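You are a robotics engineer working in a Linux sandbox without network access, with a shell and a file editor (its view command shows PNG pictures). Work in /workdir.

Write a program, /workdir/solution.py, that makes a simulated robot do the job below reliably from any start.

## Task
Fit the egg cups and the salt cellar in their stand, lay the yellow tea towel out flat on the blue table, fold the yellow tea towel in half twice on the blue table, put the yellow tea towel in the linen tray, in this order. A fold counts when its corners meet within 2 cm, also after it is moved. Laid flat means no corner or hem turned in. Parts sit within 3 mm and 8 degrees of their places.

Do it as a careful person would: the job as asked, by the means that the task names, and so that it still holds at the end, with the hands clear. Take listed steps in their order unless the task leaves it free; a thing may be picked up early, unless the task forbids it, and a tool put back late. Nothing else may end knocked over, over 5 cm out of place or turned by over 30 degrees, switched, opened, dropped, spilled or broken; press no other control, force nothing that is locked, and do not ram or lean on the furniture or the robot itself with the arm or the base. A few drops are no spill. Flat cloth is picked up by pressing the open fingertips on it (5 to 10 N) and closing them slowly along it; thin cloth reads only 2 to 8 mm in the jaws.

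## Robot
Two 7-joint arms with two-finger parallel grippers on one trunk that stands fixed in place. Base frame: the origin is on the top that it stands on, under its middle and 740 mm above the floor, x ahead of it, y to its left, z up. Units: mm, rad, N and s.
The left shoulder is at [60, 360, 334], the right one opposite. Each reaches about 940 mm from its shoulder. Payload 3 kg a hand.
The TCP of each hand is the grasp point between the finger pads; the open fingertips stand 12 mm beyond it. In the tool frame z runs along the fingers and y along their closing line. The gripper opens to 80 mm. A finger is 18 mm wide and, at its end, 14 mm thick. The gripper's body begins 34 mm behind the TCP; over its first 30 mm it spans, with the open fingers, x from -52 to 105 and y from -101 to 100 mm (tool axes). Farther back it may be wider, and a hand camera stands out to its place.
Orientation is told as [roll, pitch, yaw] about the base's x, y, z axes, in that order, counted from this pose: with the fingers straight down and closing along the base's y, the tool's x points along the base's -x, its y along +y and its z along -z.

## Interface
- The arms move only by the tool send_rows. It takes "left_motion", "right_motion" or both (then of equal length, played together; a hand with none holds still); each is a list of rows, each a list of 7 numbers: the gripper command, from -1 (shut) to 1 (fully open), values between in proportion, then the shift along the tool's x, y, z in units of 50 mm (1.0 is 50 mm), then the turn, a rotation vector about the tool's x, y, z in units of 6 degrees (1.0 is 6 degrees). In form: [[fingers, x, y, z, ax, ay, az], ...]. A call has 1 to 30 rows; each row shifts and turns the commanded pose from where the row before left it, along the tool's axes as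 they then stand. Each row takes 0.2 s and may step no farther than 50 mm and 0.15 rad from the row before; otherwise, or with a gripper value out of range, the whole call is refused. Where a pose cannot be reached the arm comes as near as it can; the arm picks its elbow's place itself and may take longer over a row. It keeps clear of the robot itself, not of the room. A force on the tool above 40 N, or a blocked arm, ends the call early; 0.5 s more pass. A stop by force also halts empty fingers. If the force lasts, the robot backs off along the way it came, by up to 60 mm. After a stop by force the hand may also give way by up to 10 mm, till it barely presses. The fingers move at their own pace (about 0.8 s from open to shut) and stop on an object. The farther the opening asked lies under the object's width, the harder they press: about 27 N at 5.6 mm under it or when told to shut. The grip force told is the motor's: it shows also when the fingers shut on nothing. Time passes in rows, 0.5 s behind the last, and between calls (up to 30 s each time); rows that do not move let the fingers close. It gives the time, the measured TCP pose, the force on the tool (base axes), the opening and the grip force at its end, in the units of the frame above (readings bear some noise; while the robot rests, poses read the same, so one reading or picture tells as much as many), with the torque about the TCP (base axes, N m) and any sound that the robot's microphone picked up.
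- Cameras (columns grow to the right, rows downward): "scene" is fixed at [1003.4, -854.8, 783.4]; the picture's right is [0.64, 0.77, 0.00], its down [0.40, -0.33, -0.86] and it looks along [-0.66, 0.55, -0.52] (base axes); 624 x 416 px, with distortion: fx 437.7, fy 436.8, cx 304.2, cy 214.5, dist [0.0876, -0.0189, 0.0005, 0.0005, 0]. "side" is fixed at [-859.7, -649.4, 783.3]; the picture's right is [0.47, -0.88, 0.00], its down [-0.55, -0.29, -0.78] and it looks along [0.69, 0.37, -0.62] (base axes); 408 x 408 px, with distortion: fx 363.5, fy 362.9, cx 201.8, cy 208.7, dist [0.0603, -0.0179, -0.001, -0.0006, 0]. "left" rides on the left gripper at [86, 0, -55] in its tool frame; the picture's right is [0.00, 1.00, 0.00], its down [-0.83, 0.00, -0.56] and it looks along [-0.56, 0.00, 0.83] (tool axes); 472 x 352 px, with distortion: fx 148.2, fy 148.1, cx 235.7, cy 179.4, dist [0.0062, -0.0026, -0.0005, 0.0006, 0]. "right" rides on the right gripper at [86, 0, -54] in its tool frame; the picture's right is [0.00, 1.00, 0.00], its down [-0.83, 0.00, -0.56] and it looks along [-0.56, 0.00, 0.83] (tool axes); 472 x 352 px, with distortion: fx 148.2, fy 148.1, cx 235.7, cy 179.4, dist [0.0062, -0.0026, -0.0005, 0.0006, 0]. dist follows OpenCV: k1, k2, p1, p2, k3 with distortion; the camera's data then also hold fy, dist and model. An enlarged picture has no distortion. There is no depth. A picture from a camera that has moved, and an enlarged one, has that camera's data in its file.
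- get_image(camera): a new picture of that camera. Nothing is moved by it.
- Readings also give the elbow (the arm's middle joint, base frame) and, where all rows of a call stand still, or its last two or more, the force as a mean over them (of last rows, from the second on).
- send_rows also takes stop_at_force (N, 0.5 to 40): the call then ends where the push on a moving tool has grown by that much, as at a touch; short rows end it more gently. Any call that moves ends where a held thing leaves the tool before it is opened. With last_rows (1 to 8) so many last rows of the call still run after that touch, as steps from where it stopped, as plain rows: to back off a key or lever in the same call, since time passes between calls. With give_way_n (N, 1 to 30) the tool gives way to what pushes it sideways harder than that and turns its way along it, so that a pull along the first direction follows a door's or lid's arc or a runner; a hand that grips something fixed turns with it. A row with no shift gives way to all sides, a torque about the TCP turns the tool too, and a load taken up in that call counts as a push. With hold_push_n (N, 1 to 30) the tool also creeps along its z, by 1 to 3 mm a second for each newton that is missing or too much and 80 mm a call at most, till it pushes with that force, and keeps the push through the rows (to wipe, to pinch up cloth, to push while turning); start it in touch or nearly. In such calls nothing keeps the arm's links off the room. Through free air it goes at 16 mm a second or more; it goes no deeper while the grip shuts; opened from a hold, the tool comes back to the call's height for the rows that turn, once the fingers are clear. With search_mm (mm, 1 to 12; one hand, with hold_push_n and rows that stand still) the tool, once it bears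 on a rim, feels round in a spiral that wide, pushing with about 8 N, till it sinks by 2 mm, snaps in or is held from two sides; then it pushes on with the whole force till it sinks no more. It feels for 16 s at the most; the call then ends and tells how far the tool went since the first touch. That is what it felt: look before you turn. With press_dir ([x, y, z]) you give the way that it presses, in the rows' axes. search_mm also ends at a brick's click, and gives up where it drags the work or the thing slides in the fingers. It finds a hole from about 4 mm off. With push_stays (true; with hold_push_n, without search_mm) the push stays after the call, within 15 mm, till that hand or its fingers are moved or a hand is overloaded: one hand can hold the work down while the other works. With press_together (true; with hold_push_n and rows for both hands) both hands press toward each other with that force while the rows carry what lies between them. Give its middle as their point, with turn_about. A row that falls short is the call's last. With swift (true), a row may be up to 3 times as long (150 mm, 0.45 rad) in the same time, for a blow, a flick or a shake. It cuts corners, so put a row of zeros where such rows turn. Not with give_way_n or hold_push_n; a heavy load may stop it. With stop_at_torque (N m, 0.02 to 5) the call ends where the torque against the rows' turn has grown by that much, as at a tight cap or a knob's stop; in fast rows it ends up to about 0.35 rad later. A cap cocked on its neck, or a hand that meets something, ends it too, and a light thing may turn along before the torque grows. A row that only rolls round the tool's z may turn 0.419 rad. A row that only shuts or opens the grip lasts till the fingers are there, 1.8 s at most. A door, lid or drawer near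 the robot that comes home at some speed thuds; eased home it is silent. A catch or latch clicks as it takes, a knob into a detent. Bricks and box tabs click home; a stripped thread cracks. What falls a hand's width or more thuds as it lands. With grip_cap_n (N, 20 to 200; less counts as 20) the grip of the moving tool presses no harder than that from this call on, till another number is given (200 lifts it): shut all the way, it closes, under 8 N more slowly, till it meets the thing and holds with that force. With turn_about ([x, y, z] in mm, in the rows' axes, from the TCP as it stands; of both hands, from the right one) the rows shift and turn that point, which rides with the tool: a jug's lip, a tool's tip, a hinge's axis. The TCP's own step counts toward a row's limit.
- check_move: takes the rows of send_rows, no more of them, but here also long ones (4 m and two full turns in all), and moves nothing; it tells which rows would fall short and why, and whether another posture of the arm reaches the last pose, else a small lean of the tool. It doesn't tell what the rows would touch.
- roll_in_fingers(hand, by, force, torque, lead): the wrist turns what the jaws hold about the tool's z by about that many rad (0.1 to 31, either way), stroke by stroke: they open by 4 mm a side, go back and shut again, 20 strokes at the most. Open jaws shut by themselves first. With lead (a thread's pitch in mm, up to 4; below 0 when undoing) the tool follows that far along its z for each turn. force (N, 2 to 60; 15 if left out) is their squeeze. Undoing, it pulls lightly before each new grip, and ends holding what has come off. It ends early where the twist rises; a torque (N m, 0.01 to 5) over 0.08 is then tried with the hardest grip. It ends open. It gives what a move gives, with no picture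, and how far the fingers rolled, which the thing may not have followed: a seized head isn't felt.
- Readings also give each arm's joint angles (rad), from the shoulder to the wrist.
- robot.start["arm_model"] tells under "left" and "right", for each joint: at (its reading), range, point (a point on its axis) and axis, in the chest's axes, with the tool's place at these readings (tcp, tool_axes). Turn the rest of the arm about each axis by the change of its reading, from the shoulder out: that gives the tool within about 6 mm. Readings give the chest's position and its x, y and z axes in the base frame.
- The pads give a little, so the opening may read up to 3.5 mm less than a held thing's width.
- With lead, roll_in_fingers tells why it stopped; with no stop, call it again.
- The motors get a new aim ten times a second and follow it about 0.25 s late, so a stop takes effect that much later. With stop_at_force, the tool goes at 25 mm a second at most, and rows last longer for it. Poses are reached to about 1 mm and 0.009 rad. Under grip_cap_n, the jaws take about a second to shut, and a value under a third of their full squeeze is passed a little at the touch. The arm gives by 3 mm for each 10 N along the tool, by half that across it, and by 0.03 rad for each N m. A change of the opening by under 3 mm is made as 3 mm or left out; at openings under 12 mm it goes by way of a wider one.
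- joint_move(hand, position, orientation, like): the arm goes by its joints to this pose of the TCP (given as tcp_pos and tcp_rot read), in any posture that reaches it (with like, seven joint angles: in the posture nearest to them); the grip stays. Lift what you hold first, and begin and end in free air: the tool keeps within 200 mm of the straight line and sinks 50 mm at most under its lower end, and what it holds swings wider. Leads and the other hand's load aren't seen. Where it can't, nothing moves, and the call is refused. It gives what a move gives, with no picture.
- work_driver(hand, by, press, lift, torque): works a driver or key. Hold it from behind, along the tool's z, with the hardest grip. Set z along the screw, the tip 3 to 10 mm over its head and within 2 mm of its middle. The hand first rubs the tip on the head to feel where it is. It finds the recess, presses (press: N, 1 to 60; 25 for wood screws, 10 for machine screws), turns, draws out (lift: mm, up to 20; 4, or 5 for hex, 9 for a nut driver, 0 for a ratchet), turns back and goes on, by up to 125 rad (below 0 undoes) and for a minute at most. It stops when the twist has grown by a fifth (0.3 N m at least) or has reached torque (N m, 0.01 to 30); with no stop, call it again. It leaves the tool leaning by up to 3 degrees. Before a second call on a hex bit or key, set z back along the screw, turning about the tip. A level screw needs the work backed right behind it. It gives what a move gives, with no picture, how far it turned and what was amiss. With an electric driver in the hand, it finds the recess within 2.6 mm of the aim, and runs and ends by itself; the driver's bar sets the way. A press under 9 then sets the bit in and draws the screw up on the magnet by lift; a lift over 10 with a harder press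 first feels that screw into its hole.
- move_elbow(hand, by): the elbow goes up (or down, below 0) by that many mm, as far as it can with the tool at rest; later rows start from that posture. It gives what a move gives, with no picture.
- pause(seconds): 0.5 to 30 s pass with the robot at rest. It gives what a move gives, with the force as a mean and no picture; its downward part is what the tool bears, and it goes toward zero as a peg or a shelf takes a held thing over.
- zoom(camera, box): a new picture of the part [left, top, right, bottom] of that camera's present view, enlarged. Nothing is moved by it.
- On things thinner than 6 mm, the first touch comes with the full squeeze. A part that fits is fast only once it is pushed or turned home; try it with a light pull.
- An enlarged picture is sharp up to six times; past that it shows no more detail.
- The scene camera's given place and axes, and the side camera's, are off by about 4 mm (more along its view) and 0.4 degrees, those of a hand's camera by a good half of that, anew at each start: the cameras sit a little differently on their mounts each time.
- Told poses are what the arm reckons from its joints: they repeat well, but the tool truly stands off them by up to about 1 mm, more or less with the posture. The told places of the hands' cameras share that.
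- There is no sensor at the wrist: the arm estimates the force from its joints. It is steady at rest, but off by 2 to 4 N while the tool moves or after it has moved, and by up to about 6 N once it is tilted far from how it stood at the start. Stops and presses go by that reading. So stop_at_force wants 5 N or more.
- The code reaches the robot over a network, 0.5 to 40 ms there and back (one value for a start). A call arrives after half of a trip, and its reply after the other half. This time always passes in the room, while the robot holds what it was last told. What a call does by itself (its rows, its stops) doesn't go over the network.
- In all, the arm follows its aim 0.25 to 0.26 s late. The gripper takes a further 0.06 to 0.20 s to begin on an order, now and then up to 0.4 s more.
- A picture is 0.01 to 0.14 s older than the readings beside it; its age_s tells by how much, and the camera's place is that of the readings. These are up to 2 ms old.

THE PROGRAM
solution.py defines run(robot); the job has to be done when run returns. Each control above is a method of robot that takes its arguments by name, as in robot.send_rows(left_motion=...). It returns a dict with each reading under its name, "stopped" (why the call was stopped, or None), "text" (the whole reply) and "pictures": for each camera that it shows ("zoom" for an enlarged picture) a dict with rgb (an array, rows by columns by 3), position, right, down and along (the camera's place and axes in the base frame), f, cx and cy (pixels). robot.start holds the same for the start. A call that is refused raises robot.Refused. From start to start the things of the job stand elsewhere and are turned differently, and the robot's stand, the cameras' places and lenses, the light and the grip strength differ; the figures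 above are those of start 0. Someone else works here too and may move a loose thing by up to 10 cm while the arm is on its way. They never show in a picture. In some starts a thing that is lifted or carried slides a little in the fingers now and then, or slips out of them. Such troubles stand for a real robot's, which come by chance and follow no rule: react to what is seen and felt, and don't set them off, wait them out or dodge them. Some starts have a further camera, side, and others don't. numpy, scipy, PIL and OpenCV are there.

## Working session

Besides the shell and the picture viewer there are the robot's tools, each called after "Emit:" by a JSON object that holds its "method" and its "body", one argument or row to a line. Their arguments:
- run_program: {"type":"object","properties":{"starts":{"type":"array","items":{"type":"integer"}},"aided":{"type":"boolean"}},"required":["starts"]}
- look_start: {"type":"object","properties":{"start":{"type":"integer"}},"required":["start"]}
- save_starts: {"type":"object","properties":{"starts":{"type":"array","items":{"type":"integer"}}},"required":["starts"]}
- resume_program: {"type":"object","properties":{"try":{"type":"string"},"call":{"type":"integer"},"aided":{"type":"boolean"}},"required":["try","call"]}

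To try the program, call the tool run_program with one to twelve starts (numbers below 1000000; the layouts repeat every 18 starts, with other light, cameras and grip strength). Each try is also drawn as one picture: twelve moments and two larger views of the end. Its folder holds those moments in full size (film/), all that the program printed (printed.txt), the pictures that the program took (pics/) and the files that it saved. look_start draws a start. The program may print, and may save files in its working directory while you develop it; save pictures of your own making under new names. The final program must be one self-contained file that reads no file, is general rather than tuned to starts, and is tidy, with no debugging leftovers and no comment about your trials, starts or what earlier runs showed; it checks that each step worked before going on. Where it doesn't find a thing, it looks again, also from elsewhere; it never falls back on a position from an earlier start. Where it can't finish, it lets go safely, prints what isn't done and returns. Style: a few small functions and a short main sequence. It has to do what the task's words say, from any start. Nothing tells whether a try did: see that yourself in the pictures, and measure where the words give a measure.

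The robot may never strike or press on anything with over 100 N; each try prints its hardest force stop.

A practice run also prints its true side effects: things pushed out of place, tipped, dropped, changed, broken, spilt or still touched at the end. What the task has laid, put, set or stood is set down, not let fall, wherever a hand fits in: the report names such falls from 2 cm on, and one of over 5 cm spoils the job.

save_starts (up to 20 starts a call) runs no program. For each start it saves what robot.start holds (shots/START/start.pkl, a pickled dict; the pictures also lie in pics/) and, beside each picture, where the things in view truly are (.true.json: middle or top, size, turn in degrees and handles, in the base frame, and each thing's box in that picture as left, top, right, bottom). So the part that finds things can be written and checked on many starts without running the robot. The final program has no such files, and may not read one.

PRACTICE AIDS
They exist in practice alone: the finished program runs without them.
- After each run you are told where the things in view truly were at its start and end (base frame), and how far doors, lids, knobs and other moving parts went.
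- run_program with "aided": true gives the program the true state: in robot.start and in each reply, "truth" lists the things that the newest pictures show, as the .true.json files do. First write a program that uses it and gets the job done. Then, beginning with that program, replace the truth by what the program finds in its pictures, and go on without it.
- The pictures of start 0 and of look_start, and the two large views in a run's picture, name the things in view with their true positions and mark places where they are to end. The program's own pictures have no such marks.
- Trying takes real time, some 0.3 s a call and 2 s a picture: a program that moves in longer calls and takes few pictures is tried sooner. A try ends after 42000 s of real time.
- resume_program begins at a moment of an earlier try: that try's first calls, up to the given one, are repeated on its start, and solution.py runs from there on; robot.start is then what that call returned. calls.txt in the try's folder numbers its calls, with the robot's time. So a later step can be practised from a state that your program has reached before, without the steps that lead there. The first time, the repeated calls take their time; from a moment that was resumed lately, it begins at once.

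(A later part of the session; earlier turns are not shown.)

```bash
cd /workdir/dev; cat parts/e1_reach.py parts/d_table.py parts/f1_tray.py
```

```text
# ---------------------------------------------------------------- finding ways for an arm

YAWS = np.radians(np.arange(0, 360, 15.0))
RESTS = {"left": ((130.0, 380.0), 400.0, -np.pi / 2), "right": ((-30.0, -850.0), 460.0, -2.0)}


def joints_of(rig, hand):
    return np.array(rig.state[hand + "_joint angles"])


def awkwardness(joints):
    """A cost for postures that are twisted or near the ends of the joints' ranges."""
    room = np.minimum(joints - JOINT_LOW, JOINT_HIGH - joints)
    return 4 * abs(joints[..., 2]) + 2 * abs(joints[..., 4]) + 300 * (np.maximum(0, 0.3 - room) ** 2).sum(-1)


class Space:
    """The room that one arm has, with the other one in a given posture and with things on the table."""

    def __init__(self, table, hand, other_joints, things=()):
        self.table, self.hand = table, hand
        self.feet = np.vstack([foot_balls(h) for h in HANDS] + [(*SHOULDER[h][:2], 60.0, 98.0) for h in HANDS])
        other = arm_balls(OTHER[hand], other_joints) + [0, 0, 0, 26]
        self.fixed = np.vstack([table.obstacles, other, *things])

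    def clearance(self, joints, floor=0.0):
        """How near the arm comes, in these postures, to anything; the walls behind the table included."""
        balls = arm_balls(self.hand, joints)
        walls = ((TABLE_HALF + [90, 45] - self.table.of(balls) * [-1, 1]).min(-1) - balls[..., 3])[..., 2:].min(-1)
        top = (balls[..., :-4, 2] - balls[..., :-4, 3]).min(-1) - floor
        return np.min([gap(balls[..., 2:, :], self.fixed), gap(balls[..., 9:, :], self.feet), walls, top,
                       gap(balls[..., 11:, :], balls[..., :4, :])], axis=0)

    def best_postures(self, ways, margin=24.0):
        """For each list of poses: the best posture for the first, from which the others can follow, and its cost."""
        last_joint = np.linspace(JOINT_LOW[6] + 0.1, JOINT_HIGH[6] - 0.1, max(56, 1500 // len(ways)))
        joints = postures(self.hand, ways, last_joint).swapaxes(1, 2)
        able = ((joints > JOINT_LOW + 0.05) & (joints < JOINT_HIGH - 0.05)).all((2, 3)) & (abs(joints[..., 2]) < 1.2).all(2)
        costs = np.full(able.shape, np.inf)
        crowding = 58 * np.maximum(0, 1 - self.clearance(joints[able]) / margin) ** 2
        failures = np.exp(-3 * length(joints[able][:, :1] - np.reshape(self.table.shunned[self.hand], (-1, 7))) ** 2).sum(-1)
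        costs[able] = (awkwardness(joints[able]) + crowding).max(-1) + 60 * failures
        return joints[np.arange(len(ways)), costs.argmin(-1), 0], costs.min(-1)

    def over(self, xy, z, yaw):
        """A posture with the hand pointing down over a point of the table's frame, and its cost."""
        joints, costs = self.best_postures(np.array([[pose(self.table.at(xy), z, y)] for y in YAWS]))
        best = np.argmin(costs + 8 * abs(wrap(YAWS - yaw - self.table.angle)))
        return joints[best], costs[best]

    def way(self, start, goal, attempt=0):
        """Postures that lead from one to another with the hand high, pointing down and clear of everything; or None."""
        ends = np.array([start, goal])
        (places, tools, _), rooms = links(self.hand, ends), self.clearance(ends, 45.0)
        tilt = max(-0.5, tools[:, 2, 2].max() + 0.06)

        def free(first, second, count=14):
            joints = np.linspace(first, second, count)
            tcp, axes, _ = links(self.hand, joints)
            wanted = np.minimum(22, (rooms - 4 + length(tcp[..., None, :] - places) / 8).min(-1))
            high = tcp[..., 2] > np.minimum(155, (places[:, 2] - 6 + length(tcp[..., None, :] - places) / 12).min(-1))
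            return ((self.clearance(joints, 45.0) > wanted) & (axes[..., 2, 2] < tilt) & high).all(0)

        if not attempt and free(start, goal, 30):
            return [goal]
        way = grow_way(start, goal, free)
        return way and shortened(way, free)


def grow_way(start, goal, free):
    """A list of postures from one to another, by legs that are free: two trees of them grow till they meet."""
    trees = [[start]], [[goal]]
    for spread in np.linspace(0.4, 2.0, 14):
        for tree in trees:
            aims = start + (goal - start) * RANDOM.uniform(-0.1, 1.1, (240, 1))
            aims += RANDOM.normal(size=aims.shape) * [1, 1, 0.6, 1, 0.6, 1, 1] * RANDOM.uniform(0.2, spread, (240, 1))
            tips = np.array([way[-1] for way in tree])
            roots = length(aims[:, None] - tips).argmin(1)
            steps = unit(aims - tips[roots]) * RANDOM.uniform(0.2, 1.0, (240, 1))
            vias = np.clip(tips[roots] + steps, JOINT_LOW + 0.1, JOINT_HIGH - 0.1)
            tree += [tree[k] + [via] for k, via, able in zip(roots, vias, free(tips[roots], vias, 8)) if able]
        first, second = [np.array([way[-1] for way in tree]) for tree in trees]
        mates = length(first[:, None] - second).argmin(1)
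        close = np.argsort(length(first - second[mates]))[:120]
        ways = [trees[0][k] + trees[1][mates[k]][::-1] for k in close[free(first[close], second[mates[close]], 20)]]
        if ways:
            return min(ways, key=lambda way: length(np.diff(way, axis=0)).sum())
    return None


def shortened(way, free):
    """A way without its start, and without the postures that can be left out; one between its ends stays."""
    way, kept = np.array(way), [0]
    while kept[-1] < len(way) - 1:
        later = np.arange(kept[-1] + 1, len(way) - (kept == [0] and len(way) > 2))
        kept.append(later[free(way[kept[-1]], way[later], 30)].max(initial=later[0]))
    return list(way[kept[1:]])


def present_space(rig, table, hand):
    return Space(table, hand, joints_of(rig, OTHER[hand]))


def step_to(rig, hand, joints, splits=2):
    """Takes an arm to a posture by its joints, in several legs if need be. Tells whether it got there."""
    tcp, axes, _ = links(hand, joints)
    angles = Rotation.from_matrix(axes @ DOWN).as_euler("xyz")
    try:
        reply = rig.call("joint_move", hand=hand, position=tcp.tolist(), orientation=angles.tolist(), like=joints.tolist())
    except Trouble:
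        halfway = (joints_of(rig, hand) + joints) / 2
        return splits > 0 and step_to(rig, hand, halfway, splits - 1) and step_to(rig, hand, joints, splits - 1)
    rig.aim[hand], rig.last_posture[hand] = rig.measured(hand, bearing(hand, tcp) - 0.785 * SIDE[hand]), joints
    return length(rig.aim[hand][:3] - tcp) < 10


def withdraw(rig, hand, poses):
    """Takes a hand back up through poses or, if its arm is blocked, by the joints to the posture that it came from."""
    try:
        rig.go({hand: poses}, step=24.0)
    except Trouble:
        if not step_to(rig, hand, rig.last_posture[hand]):
            raise


def travel(rig, table, hand, goal):
    """Takes an arm to a posture. Tells whether there was a way."""
    for attempt in range(3):
        way = present_space(rig, table, hand).way(joints_of(rig, hand), goal, attempt)
        if way and all(step_to(rig, hand, joints) for joints in way):
            return True
    return False


def hover(rig, table, hand, xy, z, yaw):
    """Takes a hand, pointing down, over a point of the table's frame. Tells whether there was room for it."""
    joints, cost = present_space(rig, table, hand).over(xy, z, yaw)
    return cost < 20 and travel(rig, table, hand, joints)


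def straighten(rig, table, hands=HANDS):
    """Brings arms whose elbows have wandered back into their best postures."""
    rig.raise_elbows(hands)
    for h in hands:
        if abs(joints_of(rig, h)[2]) > 0.3:
            joints, costs = present_space(rig, table, h).best_postures(rig.aim[h][None, None])
            if costs[0] < 60 and (not rig.holds(h) or length(joints[0] - joints_of(rig, h)) < 1.6):
                travel(rig, table, h, joints[0])


def rest_posture(table, hand):
    return Space(table, hand, np.zeros(7)).over(*RESTS[hand])[0]


def rest(rig, table, hand):
    """Takes an arm out of the other's way."""
    goal = rest_posture(table, hand)
    if rig.aim[hand][2] < 90:
        rig.move({hand: [shifted(rig.aim[hand], dz=110 - rig.aim[hand][2])]}, step=24.0)
    for _ in range(3):
        if length(joints_of(rig, hand) - goal) < 0.2 or travel(rig, table, hand, goal):
            return
        rig.move({hand: [shifted(rig.aim[hand], *(-40 * axes_of(rig.aim[hand])[:, 2]))]})
    raise Trouble(f"the {hand} arm finds no way to its rest")


def pitched(xy, z, yaw, pitch):
    return pose(xy, z, yaw, pitch * heading(yaw))


# ---------------------------------------------------------------- the table

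TABLE_HALF = np.array([375.0, 625.0])
TRAY_HALF = np.array([162.5, 117.5])
TABLE = Box(TABLE_HALF, (-25.0, 0.0), False)
TRAY = Box(TRAY_HALF, (12.0, 30.0), True)
STAND = Box((66.0, 66.0), (0.0, 16.0), True)


def tip_drop(p):
    """How far the fingertips stand under the TCP."""
    return 12 * np.cos(length(p[..., 4:])) + 9 * np.sin(abs(dot(p[..., 4:], heading(p[..., 3]))[..., 0]))


def strain(hand, poses):
    """By how much poses leave the arm too folded, too stretched, or with its elbow far behind the shoulder."""
    along = axes_of(poses)[..., 2]
    flange = poses[..., :3] - HAND * along - SHOULDER[hand]
    wrist = flange - WRIST * unit(flange - dot(flange, along) * along)
    span = length(wrist)
    bend = np.arccos(np.clip((span ** 2 + 327 ** 2 - 393 ** 2) / (654 * span), -1, 1))
    elbow = 327 * np.cos(np.arctan2(wrist[..., 2], length(wrist[..., :2])) + bend)
    return np.maximum(0, np.maximum(236 - span, span - 675)) + np.maximum(0, -110 - elbow)


class Table:
    """The blue table, with a frame of its own: x toward its front edge, y along it to the left."""

    def __init__(self, centre, angle):
        self.centre, self.angle = np.asarray(centre, float), angle
        self.obstacles = MAST_BALLS
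        self.tray = self.stand = None
        self.eased = 0.0
        self.shunned = {h: [] for h in HANDS}

    @property
    def axes(self):
        return np.array([heading(self.angle), across(heading(self.angle))])

    def set_front(self, left, right):
        """Moves the frame a little, so that the front edge goes through two of its points."""
        middle, way = self.at((left + right) / 2), (left - right) @ self.axes
        self.angle = angle_of(-across(way))
        self.centre = middle - np.array([TABLE_HALF[0], (left[1] + right[1]) / 2]) @ self.axes

    def at(self, xy):
        return self.centre + np.asarray(xy, float) @ self.axes

    def of(self, point):
        return (np.asarray(point, float)[..., :2] - self.centre) @ self.axes.T

    def pose(self, hand, xy, z, yaw, free=False, lean=(0.0, 0.0)):
        """A pose with no more lean, beside the given one, than the arm needs: along its heading or, if free, along the arm."""
        xy = self.at(xy)
        yaw = wrist_yaw(hand, xy, yaw + self.angle)
        leans = np.arange(-0.62 - min(z, 200) / 500, 0.36 + min(z, 400) / 450, 0.02).round(2)
        leans = np.r_[0.0, leans]
        poses = np.tile(pose(xy, z, yaw), (len(leans), 1))
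        poses[:, 4:] = leans[:, None] * heading(bearing(hand, xy) if free else yaw) + np.asarray(lean) @ self.axes
        crowding = np.maximum(0, 8 - gap(hand_balls(poses[:, :3], axes_of(poses)), self.obstacles))
        return poses[np.argmin(strain(hand, poses) + 3 * crowding + 10 * abs(leans))]

    def pair(self, centre, span, z, turn=0.0):
        """Poses of the hands face to face: side by side, or after a quarter turn with the left one nearer."""
        way = heading(np.pi / 2 + turn) * span / 2
        poses = {h: self.pose(h, centre + SIDE[h] * way, z, turn - SIDE[h] * np.pi / 2, z > 100) for h in HANDS}
        return {h: p if span > 260 or p[4:].any() else np.r_[p[:4], 0.08 * heading(p[3])] for h, p in poses.items()}


def find_table(rig):
    """The table, on which both arms stand, and the tray on it."""
    views = [View(picture, rig.state, name if name in HANDS else None) for name, picture in rig.robot.start["pictures"].items()]
    centre, angle, _ = TABLE.find(views, lambda grid, angle: np.minimum(
        *[inside(SHOULDER[h][:2], grid, angle, TABLE_HALF) for h in HANDS]) > 20)
    table = Table(centre, angle)
    centre, angle, _ = TRAY.find(views, lambda grid, _: inside(table.of(grid), 0, 0, TABLE_HALF) > 100)
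    table.tray = table.of(centre), wrap(angle - table.angle, 0, np.pi)
    return table


def follow(rig, pairs, step=48.0):
    rig.go({h: [pair[h] for pair in pairs] for h in pairs[0]}, step)


def lift(rig, table, hands, z, step=48.0):
    """Takes hands straight up, if they are lower than that."""
    low = [h for h in hands if rig.aim[h][2] < z - 1]
    poses = {h: table.pose(h, table.of(rig.aim[h]), z, rig.aim[h][3] - table.angle) for h in low}
    if low:
        rig.go({h: [np.r_[p[:3], rig.aim[h][3], p[4:]]] for h, p in poses.items()}, step)


def swing(rig, hand, goal, radius, z):
    """Takes a hand to a pose on an arc round its own foot."""
    start = rig.aim[hand]
    first, last = bearing(hand, start), bearing(hand, goal)
    shares = np.linspace(0, 1, int(abs(last - first) / 0.45) + 2)[1:-1]
    lean = np.clip((z - 450) / 550, 0, 0.55)
    arc = [pose(SHOULDER[hand][:2] + heading(b) * radius, z, start[3] + (goal[3] - start[3]) * k, heading(b) * lean)
           for k, b in zip(shares, first + (last - first) * shares)]
    rig.go({hand: arc + [goal]})
    rig.raise_elbows([hand])


def top_view(views, points):
    """The colours at a grid of points, each from the views that look down on it most steeply, less the table's."""
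    total, weights = 0.0, 1e-12
    for view in views:
        colour, seen = view.sample(points)
        if seen.sum() > 50:
            bare = seen & (colour[..., 1] < np.percentile(colour[seen, 1], 15) + 0.1)
            weight = seen * unit(view.position - points)[..., 2] ** 12
            total, weights = total + weight[..., None] * (colour - np.median(colour[bare], axis=0)), weights + weight
    return (total / np.atleast_3d(weights) + np.zeros(points.shape)).astype(np.float32), weights > 1e-9


def disc(radius):
    return cv2.getStructuringElement(cv2.MORPH_ELLIPSE, (2 * radius + 1, 2 * radius + 1))


def main_part(mask, weights):
    """The connected part of a mask that has the most weight, with its holes filled."""
    labels, count = ndimage.label(mask)
    if not count:
        return mask > 0
    return ndimage.binary_fill_holes(labels == 1 + np.argmax(ndimage.sum(weights, labels, range(1, count + 1))))


# ---------------------------------------------------------------- moving the tray

TRAY_ASIDE = np.array([180.0, 508.0, 0.0])
TRAY_FLOOR = 5.0


def see_tray(rig, table):
    """Looks down on the tray, from further places if it is not where it was."""
    centre, angle = table.tray
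    for spot in (centre, (150.0, 380.0), (150.0, 150.0)):
        if hover(rig, table, "left", np.maximum(spot, (120, 0)), 350, -np.pi / 2):
            view = look(rig, "left", square(table.at(spot), 260, 15))
            found = TRAY.fit([view], table.at(centre), angle + table.angle)
            if found[2] < 0.6:
                found = TRAY.find([view], lambda grid, _: length(table.of(grid) - centre) < 170)
            if found[2] > 0.4:
                table.tray = table.of(found[0]), wrap(found[1] - table.angle, angle, np.pi)
                return view
    raise Trouble("the tray is not to be seen")


def rim_poses(table, places):
    """The left hand's poses on the rim of a long side while the tray goes through places: x, y and turn."""
    options = []
    for turn, pitch, along in itertools.product((0.0, np.pi), (0.0, 0.15, -0.2, -0.4), (0.0, 40.0, 80.0)):
        points = table.at([place[:2] + turned((along, -113.0), place[2]) for place in places])
        yaws = places[:, 2] + table.angle + turn
        middles = bearing("left", points) - 0.785
        yaws = yaws + 2 * np.pi * np.round((middles - yaws).mean() / (2 * np.pi))
        poses = np.array([pitched(point, 29.0, yaw, pitch) for point, yaw in zip(points, yaws)])
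        crowding = 45 - gap(hand_balls(poses[:, :3], axes_of(poses)), np.vstack([MAST_BALLS, foot_balls("left")]))
        cost = strain("left", poses) + np.maximum(0, crowding) + 200 * np.maximum(0, abs(yaws - middles) - 2.4)
        options.append((cost.max() + 20 * abs(pitch) + along / 10, poses))
    return min(options, key=lambda option: option[0])[1]


def slide_tray(rig, table, *places):
    """Takes the tray by its rim and slides it through places, as often as it takes to get it to the last one."""
    hand = "left"
    rest(rig, table, "right")
    for _ in range(5):
        see_tray(rig, table)
        miss = np.r_[table.tray] - places[-1]
        if length(miss[:2]) < 15 and abs(miss[2]) < 0.08:
            return
        places = places if length(miss[:2]) > 60 else places[-1:]
        corners = np.array([np.r_[table.tray], *places])
        way = np.vstack([np.linspace(a, b, 4, endpoint=False) for a, b in zip(corners, corners[1:])] + [corners[-1]])
        poses = rim_poses(table, way)
        joints, costs = present_space(rig, table, hand).best_postures(shifted(poses[0], dz=100)[None, None])
        if not np.isfinite(costs[0]) or not travel(rig, table, hand, joints[0]):
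            break
        poses[:, 3] += wrap(poses[0, 3], rig.aim[hand][3]) - poses[0, 3]
        rig.opening[hand] = 32.0
        rig.go({hand: [shifted(poses[0], dz=23)]}, step=18.0)
        if not rig.move({hand: [poses[0]]}, stop_at_force=10.0):
            rig.grip([hand], 0.0)
            if rig.holds(hand):
                rig.move({hand: list(poses[1:])}, step=16.0)
                table.tray = (way[k := length(poses - rig.aim[hand]).argmin(), :2], way[k, 2])
            rig.aim[hand] = rig.measured(hand)
            rig.grip([hand], 20.0)
        rig.rise([hand], 130, step=26.0)
    raise Trouble("the tray cannot be brought to its place")
```

```bash
cd /workdir/dev; cat clothdev.py; cat e41.py e30.py; cat build.sh; cat t51.py
```

```text
def true_tray(T):
    if 'linen tray inside' not in Dev.truth: return np.r_[T.tray]
    t=Dev.truth['linen tray inside'][0]; return np.r_[T.of(t['top']),wrap(np.radians(t["yaw"])-T.angle+np.pi/2,T.tray[1] if T.tray else 0.7,np.pi)]
def sizes(p): c=p.corners; return S([length(c[i]-c[i-1]) for i in range(4)])
def w_survey(p,rig,T,hands=HANDS,*a,**k):
    c=tc()
    if len(hands)<2: return
    if p.area>.8*TOWEL.prod():
        k=[np.argmin(length(c[:,:2]-x)) for x in p.corners]; log('corners',S(c))
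        rep('F#%d'%Dev.n,'z'+S(c[k,2]),'off'+S(length(c[k,:2]-p.corners)),'tip'+S(length(p.tips-p.corners)),'m%d'%p.misfit(TOWEL),'FLAT'*bool(p.is_flat()))
    else: rep('sv#%d'%Dev.n,'A%.2f'%(p.area/TOWEL.prod()),*([sizes(p),'m%d'%min(p.misfit(TWICE_FOLDED),p.misfit(ONCE_FOLDED))] if 'fold' in Dev.tag or 'load' in Dev.tag else []))
watch('survey',w_survey)
watch('pinch',lambda r,rig,T,spots,*a,**k: rep('p'+Dev.tag.replace('pinch_','')[:3],*['%s%s/%d'%(h[0],rig.width(h),rig.state[h+'_grip_force']) if rig.width(h)>1.2 else h[0]+'X' for h in spots]))
watch('stretch',lambda r,*a: rep('span',int(r)))
_pt=pinch_tip
def pinch_tip(rig,T,h,p,tip,*a):
    log('tip',S(tip)); rep('e%d a%d'%(length(tc()[:,:2]-tip).min(),np.degrees(p.angles[length(p.edge-tip).argmin()]))); return _pt(rig,T,h,p,tip,*a)
watch('pinch_tip'); watch('press_corners',lambda r,*a: r and rep('ramp')); watch('lay_out',lambda r,rig,T,i: rep('in' if i else 'out'))
watch('see_tray',lambda r,rig,T: log('tray',S(np.r_[T.tray]*[1,1,57.3]),'err',F1((np.r_[T.tray]-true_tray(T))*[1,1,57.3])))
watch('slide_tray',lambda r,rig,T,*a: rep('tray #%d'%Dev.n,S(true_tray(T)*[1,1,57.3])))
watch('check_cameras',lambda r,rig,T: rep('cam',*[F1(rig.camera_error[h]) for h in HANDS]))
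def w_pm(rig,T,p):
    c=tc()[:,:2]; m=[(c[i]+c[i-1])/2 for i in range(4)]; log('mid err',F1(nearest(np.array(m),p.near)-p.near),F1(nearest(np.array(m),p.far)-p.far)); return _pm(rig,T,p)
_pm=pinch_middle; pinch_middle=w_pm
def close_ups(rig,T,tag):
    old=Dev.tag; Dev.tag=tag; c=tc()
    m=c.mean(0)[:2]; h=min(HANDS,key=lambda h: length(T.of(rig.aim[h])-m))
    if rig.aim[h][2]>200: look(rig,h,square(T.at(m),50,8))
    Dev.tag=old
_fo=fold_once
def fold_once(rig,T,p):
    try: return _fo(rig,T,p)
    finally: rep('FOLD1',S(sorted(eval(gaps()))[:2])); log(S(tc()))
watch('load_tray',lambda r,rig,T: (snap(rig,'loaded',T.tray[0],0,220),0))
for n in 'fetch_towel hold_corners upper_flap lay_out_by_flap pinch_corners pinch_middle take_right_edge hang_over_edge grip_edge fold_once fold_again drop_towel'.split(): watch(n)
_rd=relay_by_diagonal
def relay_by_diagonal(rig,T,p,s): rep('DIAG',s[0]); return _rd(rig,T,p,s)
watch('relay_by_diagonal')
watch('flatten',lambda r,rig,*a: snap(rig,'flat'))
_ft=find_table
def find_table(rig): Dev.table=_ft(rig); return Dev.table
def print(*a): rep('P#%d'%Dev.n,*a)
_fs=fill_stand
def fill_stand(rig,T):
    try: _fs(rig,T)
    except Trouble as e: rep('PARTS FAILED'); T.stand=true_stand(); rest(rig,T,'left')
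SURVEYS=7
def stack(): c=tc(); c=c[np.argsort(c[:,2])]; return 'G%d x%s y%s z%s'%(max(eval(gaps())),S(c[:,0]-c[0,0]),S(c[:,1]-c[0,1]),S(c[:,2]))
_fo2=fold_once
def fold_once(rig,T,p):
    Dev.trace=1
    try: return _fo2(rig,T,p)
    except Trouble: Dev.trace=0; raise
_fa2=fold_again
def fold_again(rig,T,p):
    try: p=_fa2(rig,T,p)
    except Trouble: Dev.trace=0; raise
    finally: rep('F2',stack())
    return p
watch('draw_to_edge'); watch('twice_folded',lambda r,*a: Dev.tag=='load_tray' and rep('DR',stack(),S(r.corners[[0,3]])))
watch('load_tray',lambda *a: (setattr(Dev,'trace',0),rep('LD',stack())))
class Enough(BaseException): pass
_c3=Rig.call
def capped(self,name,**k):
    if Dev.n>=CAP: rep('CAP'); raise KeyError('cap')
    return _c3(self,name,**k)
Rig.call=capped; CAP=1100
ROUNDS=4
watch('towel_in_tray',lambda p,v,T: rep('intray',sizes(p),'m%d'%p.misfit(TWICE_FOLDED),'curl'+S(p.curls),S(p.points.min(0)),S(p.points.max(0))))
watch('empty_tray')
def _ck(r,rig,T):
    rep('CHECK',stack()); c=tc().mean(0); old=Dev.tag; Dev.tag='loose'; look(rig,'left',square(T.at(c[:2]+[-35,35]),75,10)); Dev.tag=old
watch('check_tray',_ck)
_run=run
@guarded
def run(robot):
    _run(robot); rig=Rig(robot); snap(rig,'end',Dev.table.tray[0],0,220); tell('END',gaps(),'t',int(Dev.time))
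_dc=Rig.call
def dc(self,name,**k):
    r=_dc(self,name,**k); Dev.time=r.get('t',getattr(Dev,'time',0)); return r
Rig.call=dc
watch('take_right_edge',lambda r,rig,*a: rep('grips',rig.width('left'),rig.width('right')))
#!/bin/bash
cd /workdir/dev; cat parts/*.py devlib.py "$@" > ../solution.py; (cd /tmp; python3 -c "import runpy; runpy.run_path('/workdir/solution.py'); print('loads')"); date
import sys,re,glob
for f in sorted(glob.glob('/workdir/runs/%s_start*/rep.txt'%sys.argv[1])):
    out=[]
    for l in open(f):
        m=re.match(r'F#(\d+) z\[(.*?)\] off\[(.*?)\] tip\[(.*?)\] m(\d+) ?(FLAT)?',l)
        if m:
            z,o,t=[eval(m[k]) for k in(2,3,4)]
            out.append(''.join('%s%d/%d%s'%('abcd'[k],o[k],t[k],'^%d'%z[k]*(z[k]>8)) for k in range(4) if o[k]>11 or t[k]>9 or z[k]>8)+('m'+m[5])*(int(m[5])>8)+('=OK#'+m[1] if m[6] else '.'))
        elif l.strip() in('in','out','ramp'): out.append(l[0].upper())
        elif l.startswith('P#'): out.append('\n   '+l.split()[0]+' '+l.strip()[-22:])
        elif l.startswith('span') and not 490<int(l[5:])<500: out.append('s'+l[5:].strip())
        elif l.startswith('pcor') and 'X' in l: out.append('x')
        elif l.startswith('DIAG'): out.append('\n     D'+l[5])
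        elif l.startswith('pfet'): out.append('FETCH')
        elif l.startswith('sv#') and 'A0.' in l and float(l.split()[1][1:])>.5: out.append(l.split()[1])
    print(f.split('/')[3][-3:],' '.join(out))
```

```bash
cd /workdir; for s in 202 204 206 207 209 210 212 213 221; do echo == $s; grep -E '^(F2|DR|LD|FOLD1|grips|intray|CHECK|END)' runs/087_start$s/rep.txt | cut -c1-230; done
```

```text
== 202
FOLD1 [9,11]
grips 2.1 2.9
F2 G24 x[0,12,1,-5] y[0,1,7,9] z[1,2,3,17]
DR G23 x[0,0,12,-5] y[0,7,3,11] z[1,3,3,16] [[116,174],[159,-11]]
grips 4.3 5.0
LD G42 x[0,42,6,34] y[0,-2,-2,0] z[6,6,8,12]
intray [196,255,196,254] m9 curl[3,2,4,3] [-140,-90] [120,109]
CHECK G42 x[0,42,6,34] y[0,-2,-2,0] z[6,6,8,12]
intray [194,262,192,273] m13 curl[6,8,7,2] [-130,-98] [148,102]
CHECK G41 x[0,-10,-3,-6] y[0,-40,-4,-32] z[6,6,8,12]
END #651 0.29 top 20 [11,33,5,37] [11,5,33,37,28,41] t 1077
== 204
FOLD1 [6,12]
grips 1.8 2.8
F2 G26 x[0,8,4,17] y[0,-7,0,-18] z[1,7,7,9]
DR G18 x[0,7,4,15] y[0,0,0,-10] z[1,3,3,5] [[123,180],[159,-1]]
grips 3.0 4.2
LD G43 x[0,38,33,3] y[0,20,21,-1] z[6,6,8,10]
intray [189,259,180,266] m7 curl[8,3,2,15] [-149,-100] [122,92]
CHECK G43 x[0,38,33,3] y[0,20,21,-1] z[6,6,8,10]
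intray [189,259,179,265] m6 curl[7,2,2,15] [-149,-92] [122,100]
== 206
FOLD1 [13,20]
grips 1.7 3.0
F2 G14 x[0,2,8,0] y[0,-5,-3,-12] z[1,2,3,9]
DR G15 x[0,8,3,1] y[0,-2,-4,-11] z[-1,0,0,9] [[143,195],[164,27]]
grips 4.0 6.3
LD G13 x[0,4,5,-6] y[0,3,2,7] z[6,7,8,14]
intray [180,253,177,256] m2 curl[6,7,3,3] [-125,-82] [133,103]
CHECK G13 x[0,4,5,-6] y[0,3,2,7] z[6,7,8,14]
intray [182,253,172,256] m4 curl[6,5,4,4] [-118,-90] [142,97]
CHECK G15 x[0,2,0,8] y[0,-6,-6,4] z[6,7,8,15]
END #562 0.26 top 31 [6,13,15,2] [6,15,13,2,6,14] t 876
== 207
FOLD1 [5,14]
grips 2.4 2.9
F2 G33 x[0,0,-18,3] y[0,20,20,-3] z[1,1,2,12]
DR G36 x[0,4,1,-17] y[0,0,29,28] z[-8,-6,-3,3] [[145,205],[164,10]]
grips 3.1 6.8
LD G50 x[0,45,42,5] y[0,18,27,-1] z[6,6,8,11]
intray [192,261,180,263] m8 curl[11,4,3,13] [-142,-106] [128,91]
CHECK G50 x[0,45,42,5] y[0,18,27,-1] z[6,6,8,11]
intray [192,261,180,263] m8 curl[11,3,4,13] [-142,-106] [128,91]
== 209
FOLD1 [6,20]
grips 1.8 3.0
F2 G10 x[0,4,2,-4] y[0,0,-4,-5] z[1,4,4,8]
DR G10 x[0,3,3,-4] y[0,-4,2,-4] z[0,0,1,5] [[143,178],[163,4]]
grips 4.0 6.2
LD G13 x[0,4,7,1] y[0,3,7,12] z[6,7,9,11]
intray [179,252,176,256] m3 curl[2,12,6,10] [-128,-78] [132,103]
CHECK G13 x[0,4,7,1] y[0,3,7,12] z[6,7,9,11]
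intray [179,254,170,256] m4 curl[4,12,4,4] [-130,-88] [134,94]
CHECK G13 x[0,3,8,12] y[0,-5,-7,-1] z[6,8,10,12]
END #839 0.26 top 38 [6,13,7,6] [6,7,13,6,11,11] t 1361
== 210
FOLD1 [11,12]
grips 1.8 2.5
F2 G11 x[0,4,7,4] y[0,-1,3,-7] z[1,3,5,8]
intray [7,172,40,178] m97 curl[3,10,14,1] [-113,-178] [74,-128]
FOLD1 [13,18]
grips 1.8 2.8
F2 G21 x[0,2,2,-9] y[0,-1,-1,-2] z[1,8,10,20]
DR G19 x[0,3,3,-8] y[0,1,1,1] z[1,6,8,18] [[137,173],[161,2]]
grips 4.8 6.8
LD G25 x[0,11,7,8] y[0,12,3,16] z[6,13,13,23]
intray [183,256,180,262] m4 curl[1,12,11,7] [-136,-82] [132,106]
CHECK G25 x[0,11,7,8] y[0,12,3,16] z[6,13,13,23]
intray [183,255,183,271] m12 curl[2,11,6,7] [-136,-102] [144,97]
CHECK G24 x[0,13,3,16] y[0,-7,-7,-4] z[6,13,13,23]
END #888 0.26 top 32 [11,10,10,24] [11,10,10,24,16,17] t 1504
== 212
FOLD1 [5,11]
grips 2.2 2.9
F2 G27 x[0,1,-10,6] y[0,7,6,-10] z[2,5,16,26]
DR G24 x[0,1,-12,4] y[0,8,11,3] z[1,3,9,24] [[133,160],[158,2]]
grips 3.2 4.3
LD G44 x[0,44,11,35] y[0,3,1,8] z[6,6,7,10]
intray [199,256,196,257] m10 curl[3,2,4,5] [-136,-107] [127,98]
CHECK G44 x[0,44,11,35] y[0,3,1,8] z[6,6,7,10]
intray [199,257,197,258] m10 curl[4,2,2,5] [-136,-116] [128,91]
FOLD1 [7,13]
== 213
FOLD1 [9,11]
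grips 2.6 3.3
F2 G12 x[0,0,10,5] y[0,6,-1,2] z[1,3,5,6]
DR G12 x[0,-1,10,8] y[0,6,0,2] z[1,3,4,5] [[135,167],[163,-4]]
grips 4.4 5.2
LD G11 x[0,7,6,2] y[0,0,1,2] z[6,11,12,17]
intray [185,258,185,258] m4 curl[1,3,4,3] [-137,-90] [128,104]
CHECK G11 x[0,7,6,2] y[0,0,1,2] z[6,11,12,17]
intray [182,258,181,263] m5 curl[7,2,6,1] [-138,-95] [140,106]
CHECK G10 x[0,2,2,2] y[0,-6,-6,-1] z[6,11,13,15]
END #703 0.26 top 21 [6,9,8,2] [6,8,9,2,7,10] t 1173
== 221
FOLD1 [9,11]
grips 2.2 3.2
F2 G8 x[0,0,7,4] y[0,4,3,-1] z[1,3,3,8]
DR G13 x[0,0,7,9] y[0,4,4,-4] z[1,2,2,7] [[139,202],[161,27]]
grips 3.5 4.6
LD G12 x[0,6,7,-4] y[0,1,4,2] z[6,8,9,15]
intray [182,255,176,260] m3 curl[2,3,4,5] [-144,-98] [128,94]
CHECK G12 x[0,6,7,-4] y[0,1,4,2] z[6,8,9,15]
intray [183,263,190,272] m12 curl[3,9,9,6] [-125,-104] [151,91]
CHECK G14 x[0,-1,1,4] y[0,-4,-7,5] z[6,8,9,16]
END #473 0.27 top 19 [14,12,5,4] [14,5,12,4,13,8] t 812
```

```bash
cd /workdir/dev; cat trace.py; cat t67.py; cat lg.sh; python3 t67.py 087 2>&1 | head -60
```

```text
_c2=Rig.call
def traced(self,name,**k):
    r=_c2(self,name,**k)
    if getattr(Dev,'trace',0) and name=='send_rows': log('   C',S(tc()))
    return r
Rig.call=traced
import glob,re,sys,numpy as np
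def S(a): return ' '.join('%3d'%v for v in np.round(a))
for run in sys.argv[1:]:
 for f in sorted(glob.glob('../runs/%s_start*/log.txt'%run)):
    L=open(f).read()
    for part in L.split('>> fold_again')[1:]:
        if 'REP LD' not in part.split('>> fold_once')[0]: continue
        part=part[:part.index('REP LD')]
        rows=[(m[1],np.array(eval(m[2]),float),m.start()) for m in re.finditer(r'(#.*)\n   C (.*)',part)]
        if not rows or 'REP DR' not in part: continue
        C0=rows[0][1]; right=np.argsort(C0[:,1])[:2]; left=np.argsort(C0[:,1])[2:]
        last=lambda key:[r for r in rows if r[2]<part.index(key)][-1][1]
        F=last('REP F2'); D=last('REP DR'); E=rows[-1][1]
        i=part.index('>> hang_over_edge'); H=[r for r in rows if r[2]>i][0][1]
        t=left[np.argmax(C0[left,2])]; b=left[left!=t][0]
        o=[b,t,3-t if abs(3-t-t)>0 and (3-t) in right and 0 else None]
        pair={0:1,1:0,2:3,3:2}; order=[b,t,pair[t],pair[b]]
        print(f.split('/')[2][-12:],re.findall(r'REP grips (.*)',part))
        for n,C in(('F1',C0),('F2',F),('DR',D),('HG',H),('LD',E)):
            C=C[order]; M=C.mean(0)*[1,1,n=='HG']
            if n=='F1': print('   F1 left',S(C[1]-C[0]),'| right',S(C[2]-C[3])); continue
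            C=C-M; u,w=(C[:,0],C[:,1]) if n in('F2','DR') else (-C[:,1],C[:,0])
            if n=='HG': print('   HG len',S(u),'| wid',S(-C[:,2]),'| out',S(C[:,0]),' z',int(M[2]))
            else: print('   %s len'%n,S(u),'| wid',S(w),'| z',S(C[:,2]))
#!/bin/bash
# lg.sh run start from to [keep-q]
awk -v a="#$3" -v b="#$(($4+1))" '$1==a{p=1} $1==b{p=0} p' ../runs/$1_start$2/log.txt | grep -v '^   C\|^>> travel\|^corners\|^\[\[' | sed -E "s/send_rows t [0-9.]* //; s/joint_mov t [0-9.]*/J/; s/ e\[[^]]*\]//g; $([ -z "$5" ] && echo 's/ q\[[^]]*\]//g;') s/([0-9]{2})\.[0-9]([] ])/\1\2/g" | cut -c1-${6:-200}
087_start202 ['2.1 2.9', '4.3 5.0']
   F1 left   2   6   9 | right   7   4   5
   F2 len  -2  -1  10  -7 | wid  -4   3  -3   5 | z   1   3   2  17
   DR len  -2  -2  10  -6 | wid  -5   2  -2   6 | z   1   3   3  16
   HG len  -4   7   3  -6 | wid -17 -11  21   6 | out -44   2  12  30  z 52
   LD len  -1   1   1  -1 | wid -20 -14  22  14 | z   6   8   6  12
087_start204 ['1.8 2.8', '3.0 4.2']
   F1 left   5  -3  10 | right  -2   4   4
   F2 len  -7  -3  10   1 | wid   6   6 -12  -1 | z   1   7   9   7
   DR len  -6  -2   8   0 | wid   2   2  -8   2 | z   1   3   5   3
   HG len  -7  14  -4  -2 | wid -16 -12  22   5 | out -38  10  14  14  z 59
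   LD len  10  11 -10 -11 | wid -18 -16  20  14 | z   6  10   6   8
087_start206 ['1.7 3.0', '4.0 6.3']
   F1 left   1  -8  10 | right  10  -5  17
   F2 len  -2   0   6  -2 | wid   5   0   2  -7 | z   1   2   3   9
   DR len  -2   0   6  -2 | wid   4   0   2  -7 | z  -1   0   0   9
   HG len   1   4   6 -12 | wid  -2   6   2  -6 | out -29   8   8  14  z 70
   LD len   3   0   1  -4 | wid  -1   3   4  -7 | z   6   7   8  14
087_start207 ['2.4 2.9', '3.1 6.8']
   F1 left   2  -4  13 | right   5   0   1
   F2 len   4   7   4 -14 | wid  -9 -12  11  11 | z   1  12   1   2
   DR len   3   8   4 -14 | wid -14 -14  15  14 | z  -8  -6  -3   3
   HG len   7   8  -2 -14 | wid -23 -17  22  17 | out -22  -3   8  17  z 61
   LD len  12  12  -8 -16 | wid -23 -18  22  20 | z   6  11   6   8
087_start209 ['1.8 3.0', '4.0 6.2']
   F1 left   1 -10  17 | right   4  -4   2
   F2 len   0   2   4  -4 | wid   2  -2   2  -3 | z   1   4   4   8
   DR len   0   2   2  -4 | wid   2  -2   4  -2 | z   0   0   1   5
   HG len   4   6  -1 -10 | wid  -5   4   5  -3 | out -22   0   3  18  z 64
   LD len   6   2  -2  -6 | wid  -3   1   4  -2 | z   6   7   9  11
087_start210 ['1.8 2.8', '4.8 6.8']
   F1 left   0  -7  17 | right   1  -1  13
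   F2 len   1   3   3  -8 | wid   0   0   0  -2 | z   1   8  10  20
   DR len   0   3   3  -7 | wid   0   0   0   0 | z   1   6   8  18
   HG len   6   7  -4  -9 | wid  -8   0   6   2 | out -25   5   3  18  z 64
   LD len   8   6  -4  -8 | wid  -6   1   4   1 | z   6  13  13  23
087_start212 ['2.2 2.9', '3.2 4.3']
   F1 left   1   5   9 | right   5   3  -2
   F2 len   0   2   6  -9 | wid  -1   6 -11   5 | z   2   5  26  16
   DR len   2   2   6 -10 | wid  -6   2  -2   6 | z   1   3  24   9
   HG len  -6   8   4  -6 | wid -17 -11  22   5 | out -40   7  13  21  z 57
   LD len   2   2   0  -6 | wid -22 -12  22  13 | z   6   7   6  10
087_start213 ['2.6 3.3', '4.4 5.2']
   F1 left  -1   2  11 | right   1   8   4
   F2 len  -3  -3   6   1 | wid  -2   4  -3   0 | z   1   3   5   6
   DR len  -4  -5   6   3 | wid  -2   4  -2   0 | z   1   3   4   5
   HG len -10   4   3   2 | wid   3   7   4 -14 | out -32   4  14  15  z 66
   LD len   1   1   0  -1 | wid  -4   3   3  -2 | z   6  11  12  17
087_start221 ['2.2 3.2', '3.5 4.6']
   F1 left   1   2  11 | right   1   0   9
   F2 len  -2  -2   4   0 | wid  -1   3   1  -2 | z   1   3   3   8
   DR len  -4  -4   3   6 | wid  -1   3   3  -5 | z   1   2   2   7
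   HG len  -7   8   1  -3 | wid   8   4   7 -19 | out -28   4   8  16  z 66
   LD len   2   0  -2   0 | wid  -2   4   4  -6 | z   6   8   9  15
```

```bash
cd /workdir/runs; for s in 202 212 204 207; do echo $s; ls 087_start$s/*.png | xargs -n1 basename | grep -E 'load|fold|loose|draw|check_tray' | tr '\n' ' '; echo; done
```

```text
202
s100_twice_folded_r.png s101_loaded_s.png s103_loose_l.png s107_loose_l.png s92_fold_once_l.png s93_fold_once_r.png s94_twice_folded_l.png s95_twice_folded_r.png s99_twice_folded_l.png 
212
s100_twice_folded_l.png s101_twice_folded_r.png s104_twice_folded_l.png s105_twice_folded_r.png s106_loaded_s.png s108_loose_l.png s98_fold_once_l.png s99_fold_once_r.png 
204
s84_fold_once_l.png s85_fold_once_r.png s86_twice_folded_l.png s87_twice_folded_r.png s90_twice_folded_l.png s91_twice_folded_r.png s92_loaded_s.png s94_loose_l.png 
207
s64_fold_once_l.png s65_fold_once_r.png s66_twice_folded_l.png s67_twice_folded_r.png s70_twice_folded_l.png s71_twice_folded_r.png s72_loaded_s.png s74_loose_l.png 
```

```bash
cd /workdir/runs; for s in 202 213; do echo == $s; awk '/REP DR/{p=1} /REP LD/{p=0} p' 087_start$s/log.txt | grep -v '^>> travel\|^corners\|^\[\[' | sed -E "s/send_rows t [0-9.]* //; s/joint_mov t [0-9.]*/J/; s/ e\[[^]]*\]//g; s/ q\[[^]]*\]//g; s/([0-9]{2})\.[0-9]([] ])/\1\2/g" | cut -c1-190; done
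```

```text
== 202
REP DR G23 x[0,0,12,-5] y[0,7,3,11] z[1,3,3,16] [[116,174],[159,-11]]
>> take_right_edge
>> take_right_edge
#606 J r [-30 -850 459 239 0.2 0.0] F[0,1,-2] w43.6/0.0 
#607 l [180 -4.6 200 0.2 0.3 0.3] F[-1,2,0] w19.9/0.1 
   C [[358,212,16],[363,201,1],[363,208,3],[375,204,3]]
>> pinch
#608 l [180 -5.2 100 11 0.1 0.1] F[0,1,1] w41.9/0.1 
   C [[358,212,16],[363,201,1],[363,208,3],[375,204,3]]
#609 l [181 -4.7 44 11 -1.0 4.9] F[-1,0,0] w41.9/0.1 
   C [[358,212,16],[363,201,1],[363,208,3],[375,204,3]]
#610 l [180 -4.4 19 11 -1.0 4.9] F[-1,0,2] w41.9/0.0 
   C [[358,212,16],[363,201,1],[363,208,3],[375,204,3]]
#611 l [180 -4.7 17 11 -1.0 4.9] F[-1,0,2] w41.9/0.1 
   C [[358,212,16],[363,201,1],[363,208,3],[375,204,3]]
#612 l [180 -4.7 16 11 -1.0 4.9] F[-1,0,2] w41.9/0.0 
   C [[358,212,16],[363,201,1],[363,208,3],[375,204,3]]
#613 l [180 -4.7 15 11 -1.0 4.7] F[-1,0,4] w41.9/0.1 
   C [[358,212,16],[363,201,1],[363,208,3],[375,204,3]]
#614 l [180 -4.6 15 11 -0.9 4.5] F[-2,0,6] w41.9/0.1 
   C [[358,212,16],[363,201,1],[363,208,3],[375,204,3]]
#615 l [180 -4.6 15 11 -0.9 4.4] F[-2,0,8] w41.7/0.0 
   C [[358,212,16],[363,201,1],[363,208,3],[375,204,3]]
#616 l [176 14 14 11 -0.8 4.6] F[1,-2,7] w11.4/21 
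   C [[358,212,16],[362,201,1],[362,208,3],[374,205,2]]
#617 l [176 16 15 11 -1.1 4.7] F[1,-2,1] w10.3/20 
   C [[358,212,16],[362,201,1],[362,208,3],[374,205,2]]
#618 l [176 17 32 11 -1.1 4.7] F[0,0,-1] w4.3/6.8 
   C [[357,212,16],[361,201,1],[362,208,3],[374,205,2]]
REP ptak l4.3/6
>> grip_edge
#619 J r [383 57 124 -270 -42 0.0] F[1,-1,0] w43.6/0.0 
#620 r [417 56 51 90 -42 -0.1] F[0,-1,-2] w79.6/0.2 
   C [[357,212,16],[361,201,1],[362,208,3],[374,205,2]]
#621 r [362 56 0.7 90 -42 -0.1] F[2,0,0] w79.6/0.0 
   C [[357,212,16],[361,201,1],[362,208,3],[374,205,2]]
#622 r [353 56 44 90 -42 -0.1] F[1,-2,0] w79.6/0.0 
   C [[357,211,16],[362,201,1],[362,208,3],[375,204,2]]
#623 r [378 56 21 90 -42 -0.3] F[0,-1,0] w10.2/0.4 
   C [[357,211,16],[362,201,1],[362,208,3],[375,204,2]]
#624 r [378 56 22 90 -42 -0.3] F[-1,0,2] w5.0/22 
   C [[358,212,15],[362,201,1],[362,208,3],[375,205,2]]
REP grips 4.3 5.0
#625 l [156 87 189 11 11 2.1] F[2,0,-2] w4.3/6.7 r [357 126 191 58 -11 -14] F[-3,-1,0] w4.6/22 
   C [[382,188,49],[401,121,67],[403,164,66],[398,168,34]]
>> hang_over_edge
#626 l [430 210 190 -90 -0.1 -11] F[-2,-4,-1] w3.9/5.5 r [429 3.7 190 -43 -11 14] F[-1,2,-1] w4.5/21 
   C [[481,-33,46],[408,-35,69],[454,-46,63],[463,-42,31]]
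#627 l [189 209 59 -90 0.4 -11] F[-2,-6,0] w3.9/5.7 r [191 3.9 60 -8.0 -11 13] F[1,6,-1] w4.8/22 
   C [[343,-26,7],[308,-29,1],[311,-32,3],[349,-28,1]]
#628 l [-65 209 33 -90 -6.6 9.6] F[0,-5,3] w3.4/4.9 r [-66 4.1 35 -1.4 -16 -3.6] F[2,4,1] w5.0/22 
   C [[86,-38,18],[53,-39,6],[58,-42,8],[94,-42,6]]
#629 l [-64 207 34 -90 -6.6 9.4] F[0,0,0] w30.4/0.1 r [-65 4.9 36 -2.0 -16 -3.0] F[1,0,-1] w56.2/0.1 
   C [[87,-39,12],[53,-39,6],[58,-41,8],[95,-41,6]]
#630 l [-66 210 68 -90 -6.6 9.7] F[0,0,-1] w30.4/0.1 r [-69 3.0 71 -0.7 -16 -4.2] F[1,0,0] w56.1/0.1 
   C [[87,-39,12],[53,-39,6],[59,-41,8],[95,-41,6]]
#631 l [4.1 211 149 -90 -6.8 9.6] F[-2,0,-2] w30.4/0.1 r [1.5 1.8 151 -0.8 -17 -4.2] F[0,1,0] w56.1/0.1 
   C [[87,-39,12],[53,-39,6],[59,-41,8],[95,-41,6]]
#632 s101_loaded_s
== 213
REP DR G12 x[0,-1,10,8] y[0,6,0,2] z[1,3,4,5] [[135,167],[163,-4]]
>> take_right_edge
>> take_right_edge
#657 J r [-30 -850 459 239 -0.2 -0.0] F[0,-1,1] w44.0/0.0 
#658 l [185 2.0 200 0.4 -0.1 0.1] F[-1,0,0] w20.0/0.1 
   C [[390,207,5],[382,205,1],[382,211,3],[392,205,4]]
>> pinch
#659 l [185 2.5 101 8.5 0.1 0.1] F[0,0,-1] w41.8/0.0 
   C [[390,207,5],[382,205,1],[382,211,3],[392,205,4]]
#660 l [185 2.5 44 8.6 -0.7 5.1] F[0,0,-1] w41.8/0.0 
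   C [[390,207,5],[382,205,1],[382,211,3],[392,205,4]]
#661 l [185 2.9 19 8.6 -0.7 5.1] F[0,0,-1] w41.8/0.1 
   C [[390,207,5],[382,205,1],[382,211,3],[392,205,4]]
#662 l [185 2.7 18 8.6 -0.7 5.1] F[0,0,-1] w41.8/0.0 
   C [[390,207,5],[382,205,1],[382,211,3],[392,205,4]]
#663 l [185 2.6 16 8.6 -0.7 5.1] F[0,0,0] w41.8/0.1 
   C [[390,207,5],[382,205,1],[382,211,3],[392,205,4]]
#664 l [185 2.9 14 8.6 -0.7 4.9] F[0,0,1] w41.8/0.0 
   C [[390,207,5],[382,205,1],[382,211,3],[392,205,4]]
#665 l [185 2.7 14 8.5 -0.7 4.8] F[-1,1,5] w41.8/0.1 
   C [[390,207,5],[382,205,1],[382,211,3],[392,205,4]]
#666 l [182 23 15 8.5 -0.4 5.3] F[-2,-2,5] w7.4/16 
   C [[394,203,5],[385,203,1],[385,209,3],[395,202,4]]
#667 l [182 22 16 8.5 -0.5 5.3] F[-1,-2,3] w6.7/13 
   C [[394,203,5],[386,203,1],[386,208,3],[395,202,3]]
#668 l [181 23 32 8.5 -0.5 5.2] F[0,-1,-1] w4.4/23 
   C [[396,203,5],[387,202,0],[387,208,2],[397,202,3]]
REP ptak l4.4/23
>> grip_edge
#669 J r [383 49 125 -269 -42 -0.3] F[-2,-2,1] w44.0/0.0 
#670 r [417 49 51 90 -42 0.5] F[-1,-1,1] w79.9/0.1 
   C [[396,203,5],[387,202,0],[387,209,2],[397,202,3]]
#671 r [361 49 0.2 89 -42 0.5] F[-2,-2,1] w79.9/0.1 
   C [[396,203,4],[387,202,0],[387,208,2],[397,202,3]]
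#672 r [353 49 44 89 -42 0.4] F[0,-1,-1] w79.9/0.0 
   C [[396,201,6],[387,201,1],[388,208,3],[397,201,5]]
#673 r [378 49 21 90 -42 0.2] F[-1,-1,2] w11.5/0.3 
   C [[396,201,6],[388,202,1],[387,208,3],[397,201,4]]
#674 r [378 50 21 90 -42 0.3] F[-1,0,2] w5.2/23 
   C [[396,201,7],[388,202,1],[387,208,3],[397,201,5]]
REP grips 4.4 5.2
#675 l [161 93 189 8.2 11 1.9] F[2,-1,-2] w4.4/24 r [358 118 190 54 -12 -13] F[-3,0,0] w5.2/23 
   C [[419,157,86],[416,107,61],[421,142,60],[419,151,63]]
>> hang_over_edge
#676 l [429 216 189 -89 10 -8.2] F[-2,-2,-2] w4.1/23 r [430 17 189 -43 -11 14] F[0,3,1] w4.4/23 
   C [[448,-44,80],[401,-32,63],[437,-46,59],[447,-45,62]]
#677 l [188 216 58 -89 -0.0 -11] F[-2,-3,-1] w4.1/23 r [189 18 61 -8.4 -11 13] F[3,1,2] w4.4/23 
   C [[314,-34,7],[315,-33,1],[320,-35,3],[320,-34,5]]
#678 l [-66 215 34 -90 -0.0 -11] F[-3,-2,-1] w4.1/23 r [-68 21 36 -1.0 -11 13] F[2,0,3] w4.4/24 
   C [[63,-35,15],[64,-36,6],[71,-36,11],[69,-36,13]]
#679 l [-65 215 33 -90 -0.2 -11] F[-4,-3,0] w4.1/23 r [-67 19 34 -0.9 -11 12] F[5,4,3] w4.4/24 
   C [[63,-35,14],[64,-36,6],[71,-36,11],[69,-36,13]]
#680 l [-66 214 32 -90 -0.1 -11] F[0,1,0] w30.3/0.1 r [-68 20 34 -1.0 -11 12] F[0,0,1] w55.5/0.0 
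   C [[66,-35,15],[65,-36,6],[73,-35,11],[72,-36,13]]
#681 l [-65 217 70 -90 -0.1 -11] F[0,0,-2] w30.3/0.1 r [-66 16 69 -0.6 -11 12] F[0,0,0] w55.5/0.1 
   C [[68,-34,17],[66,-36,6],[73,-36,10],[73,-35,12]]
#682 l [5.3 216 150 -90 -0.3 -11] F[0,0,-1] w30.3/0.1 r [2.3 16 149 -0.5 -11 12] F[0,0,1] w55.5/0.0 
   C [[68,-34,17],[66,-36,6],[73,-36,11],[73,-35,12]]
#683 s86_loaded_s
```

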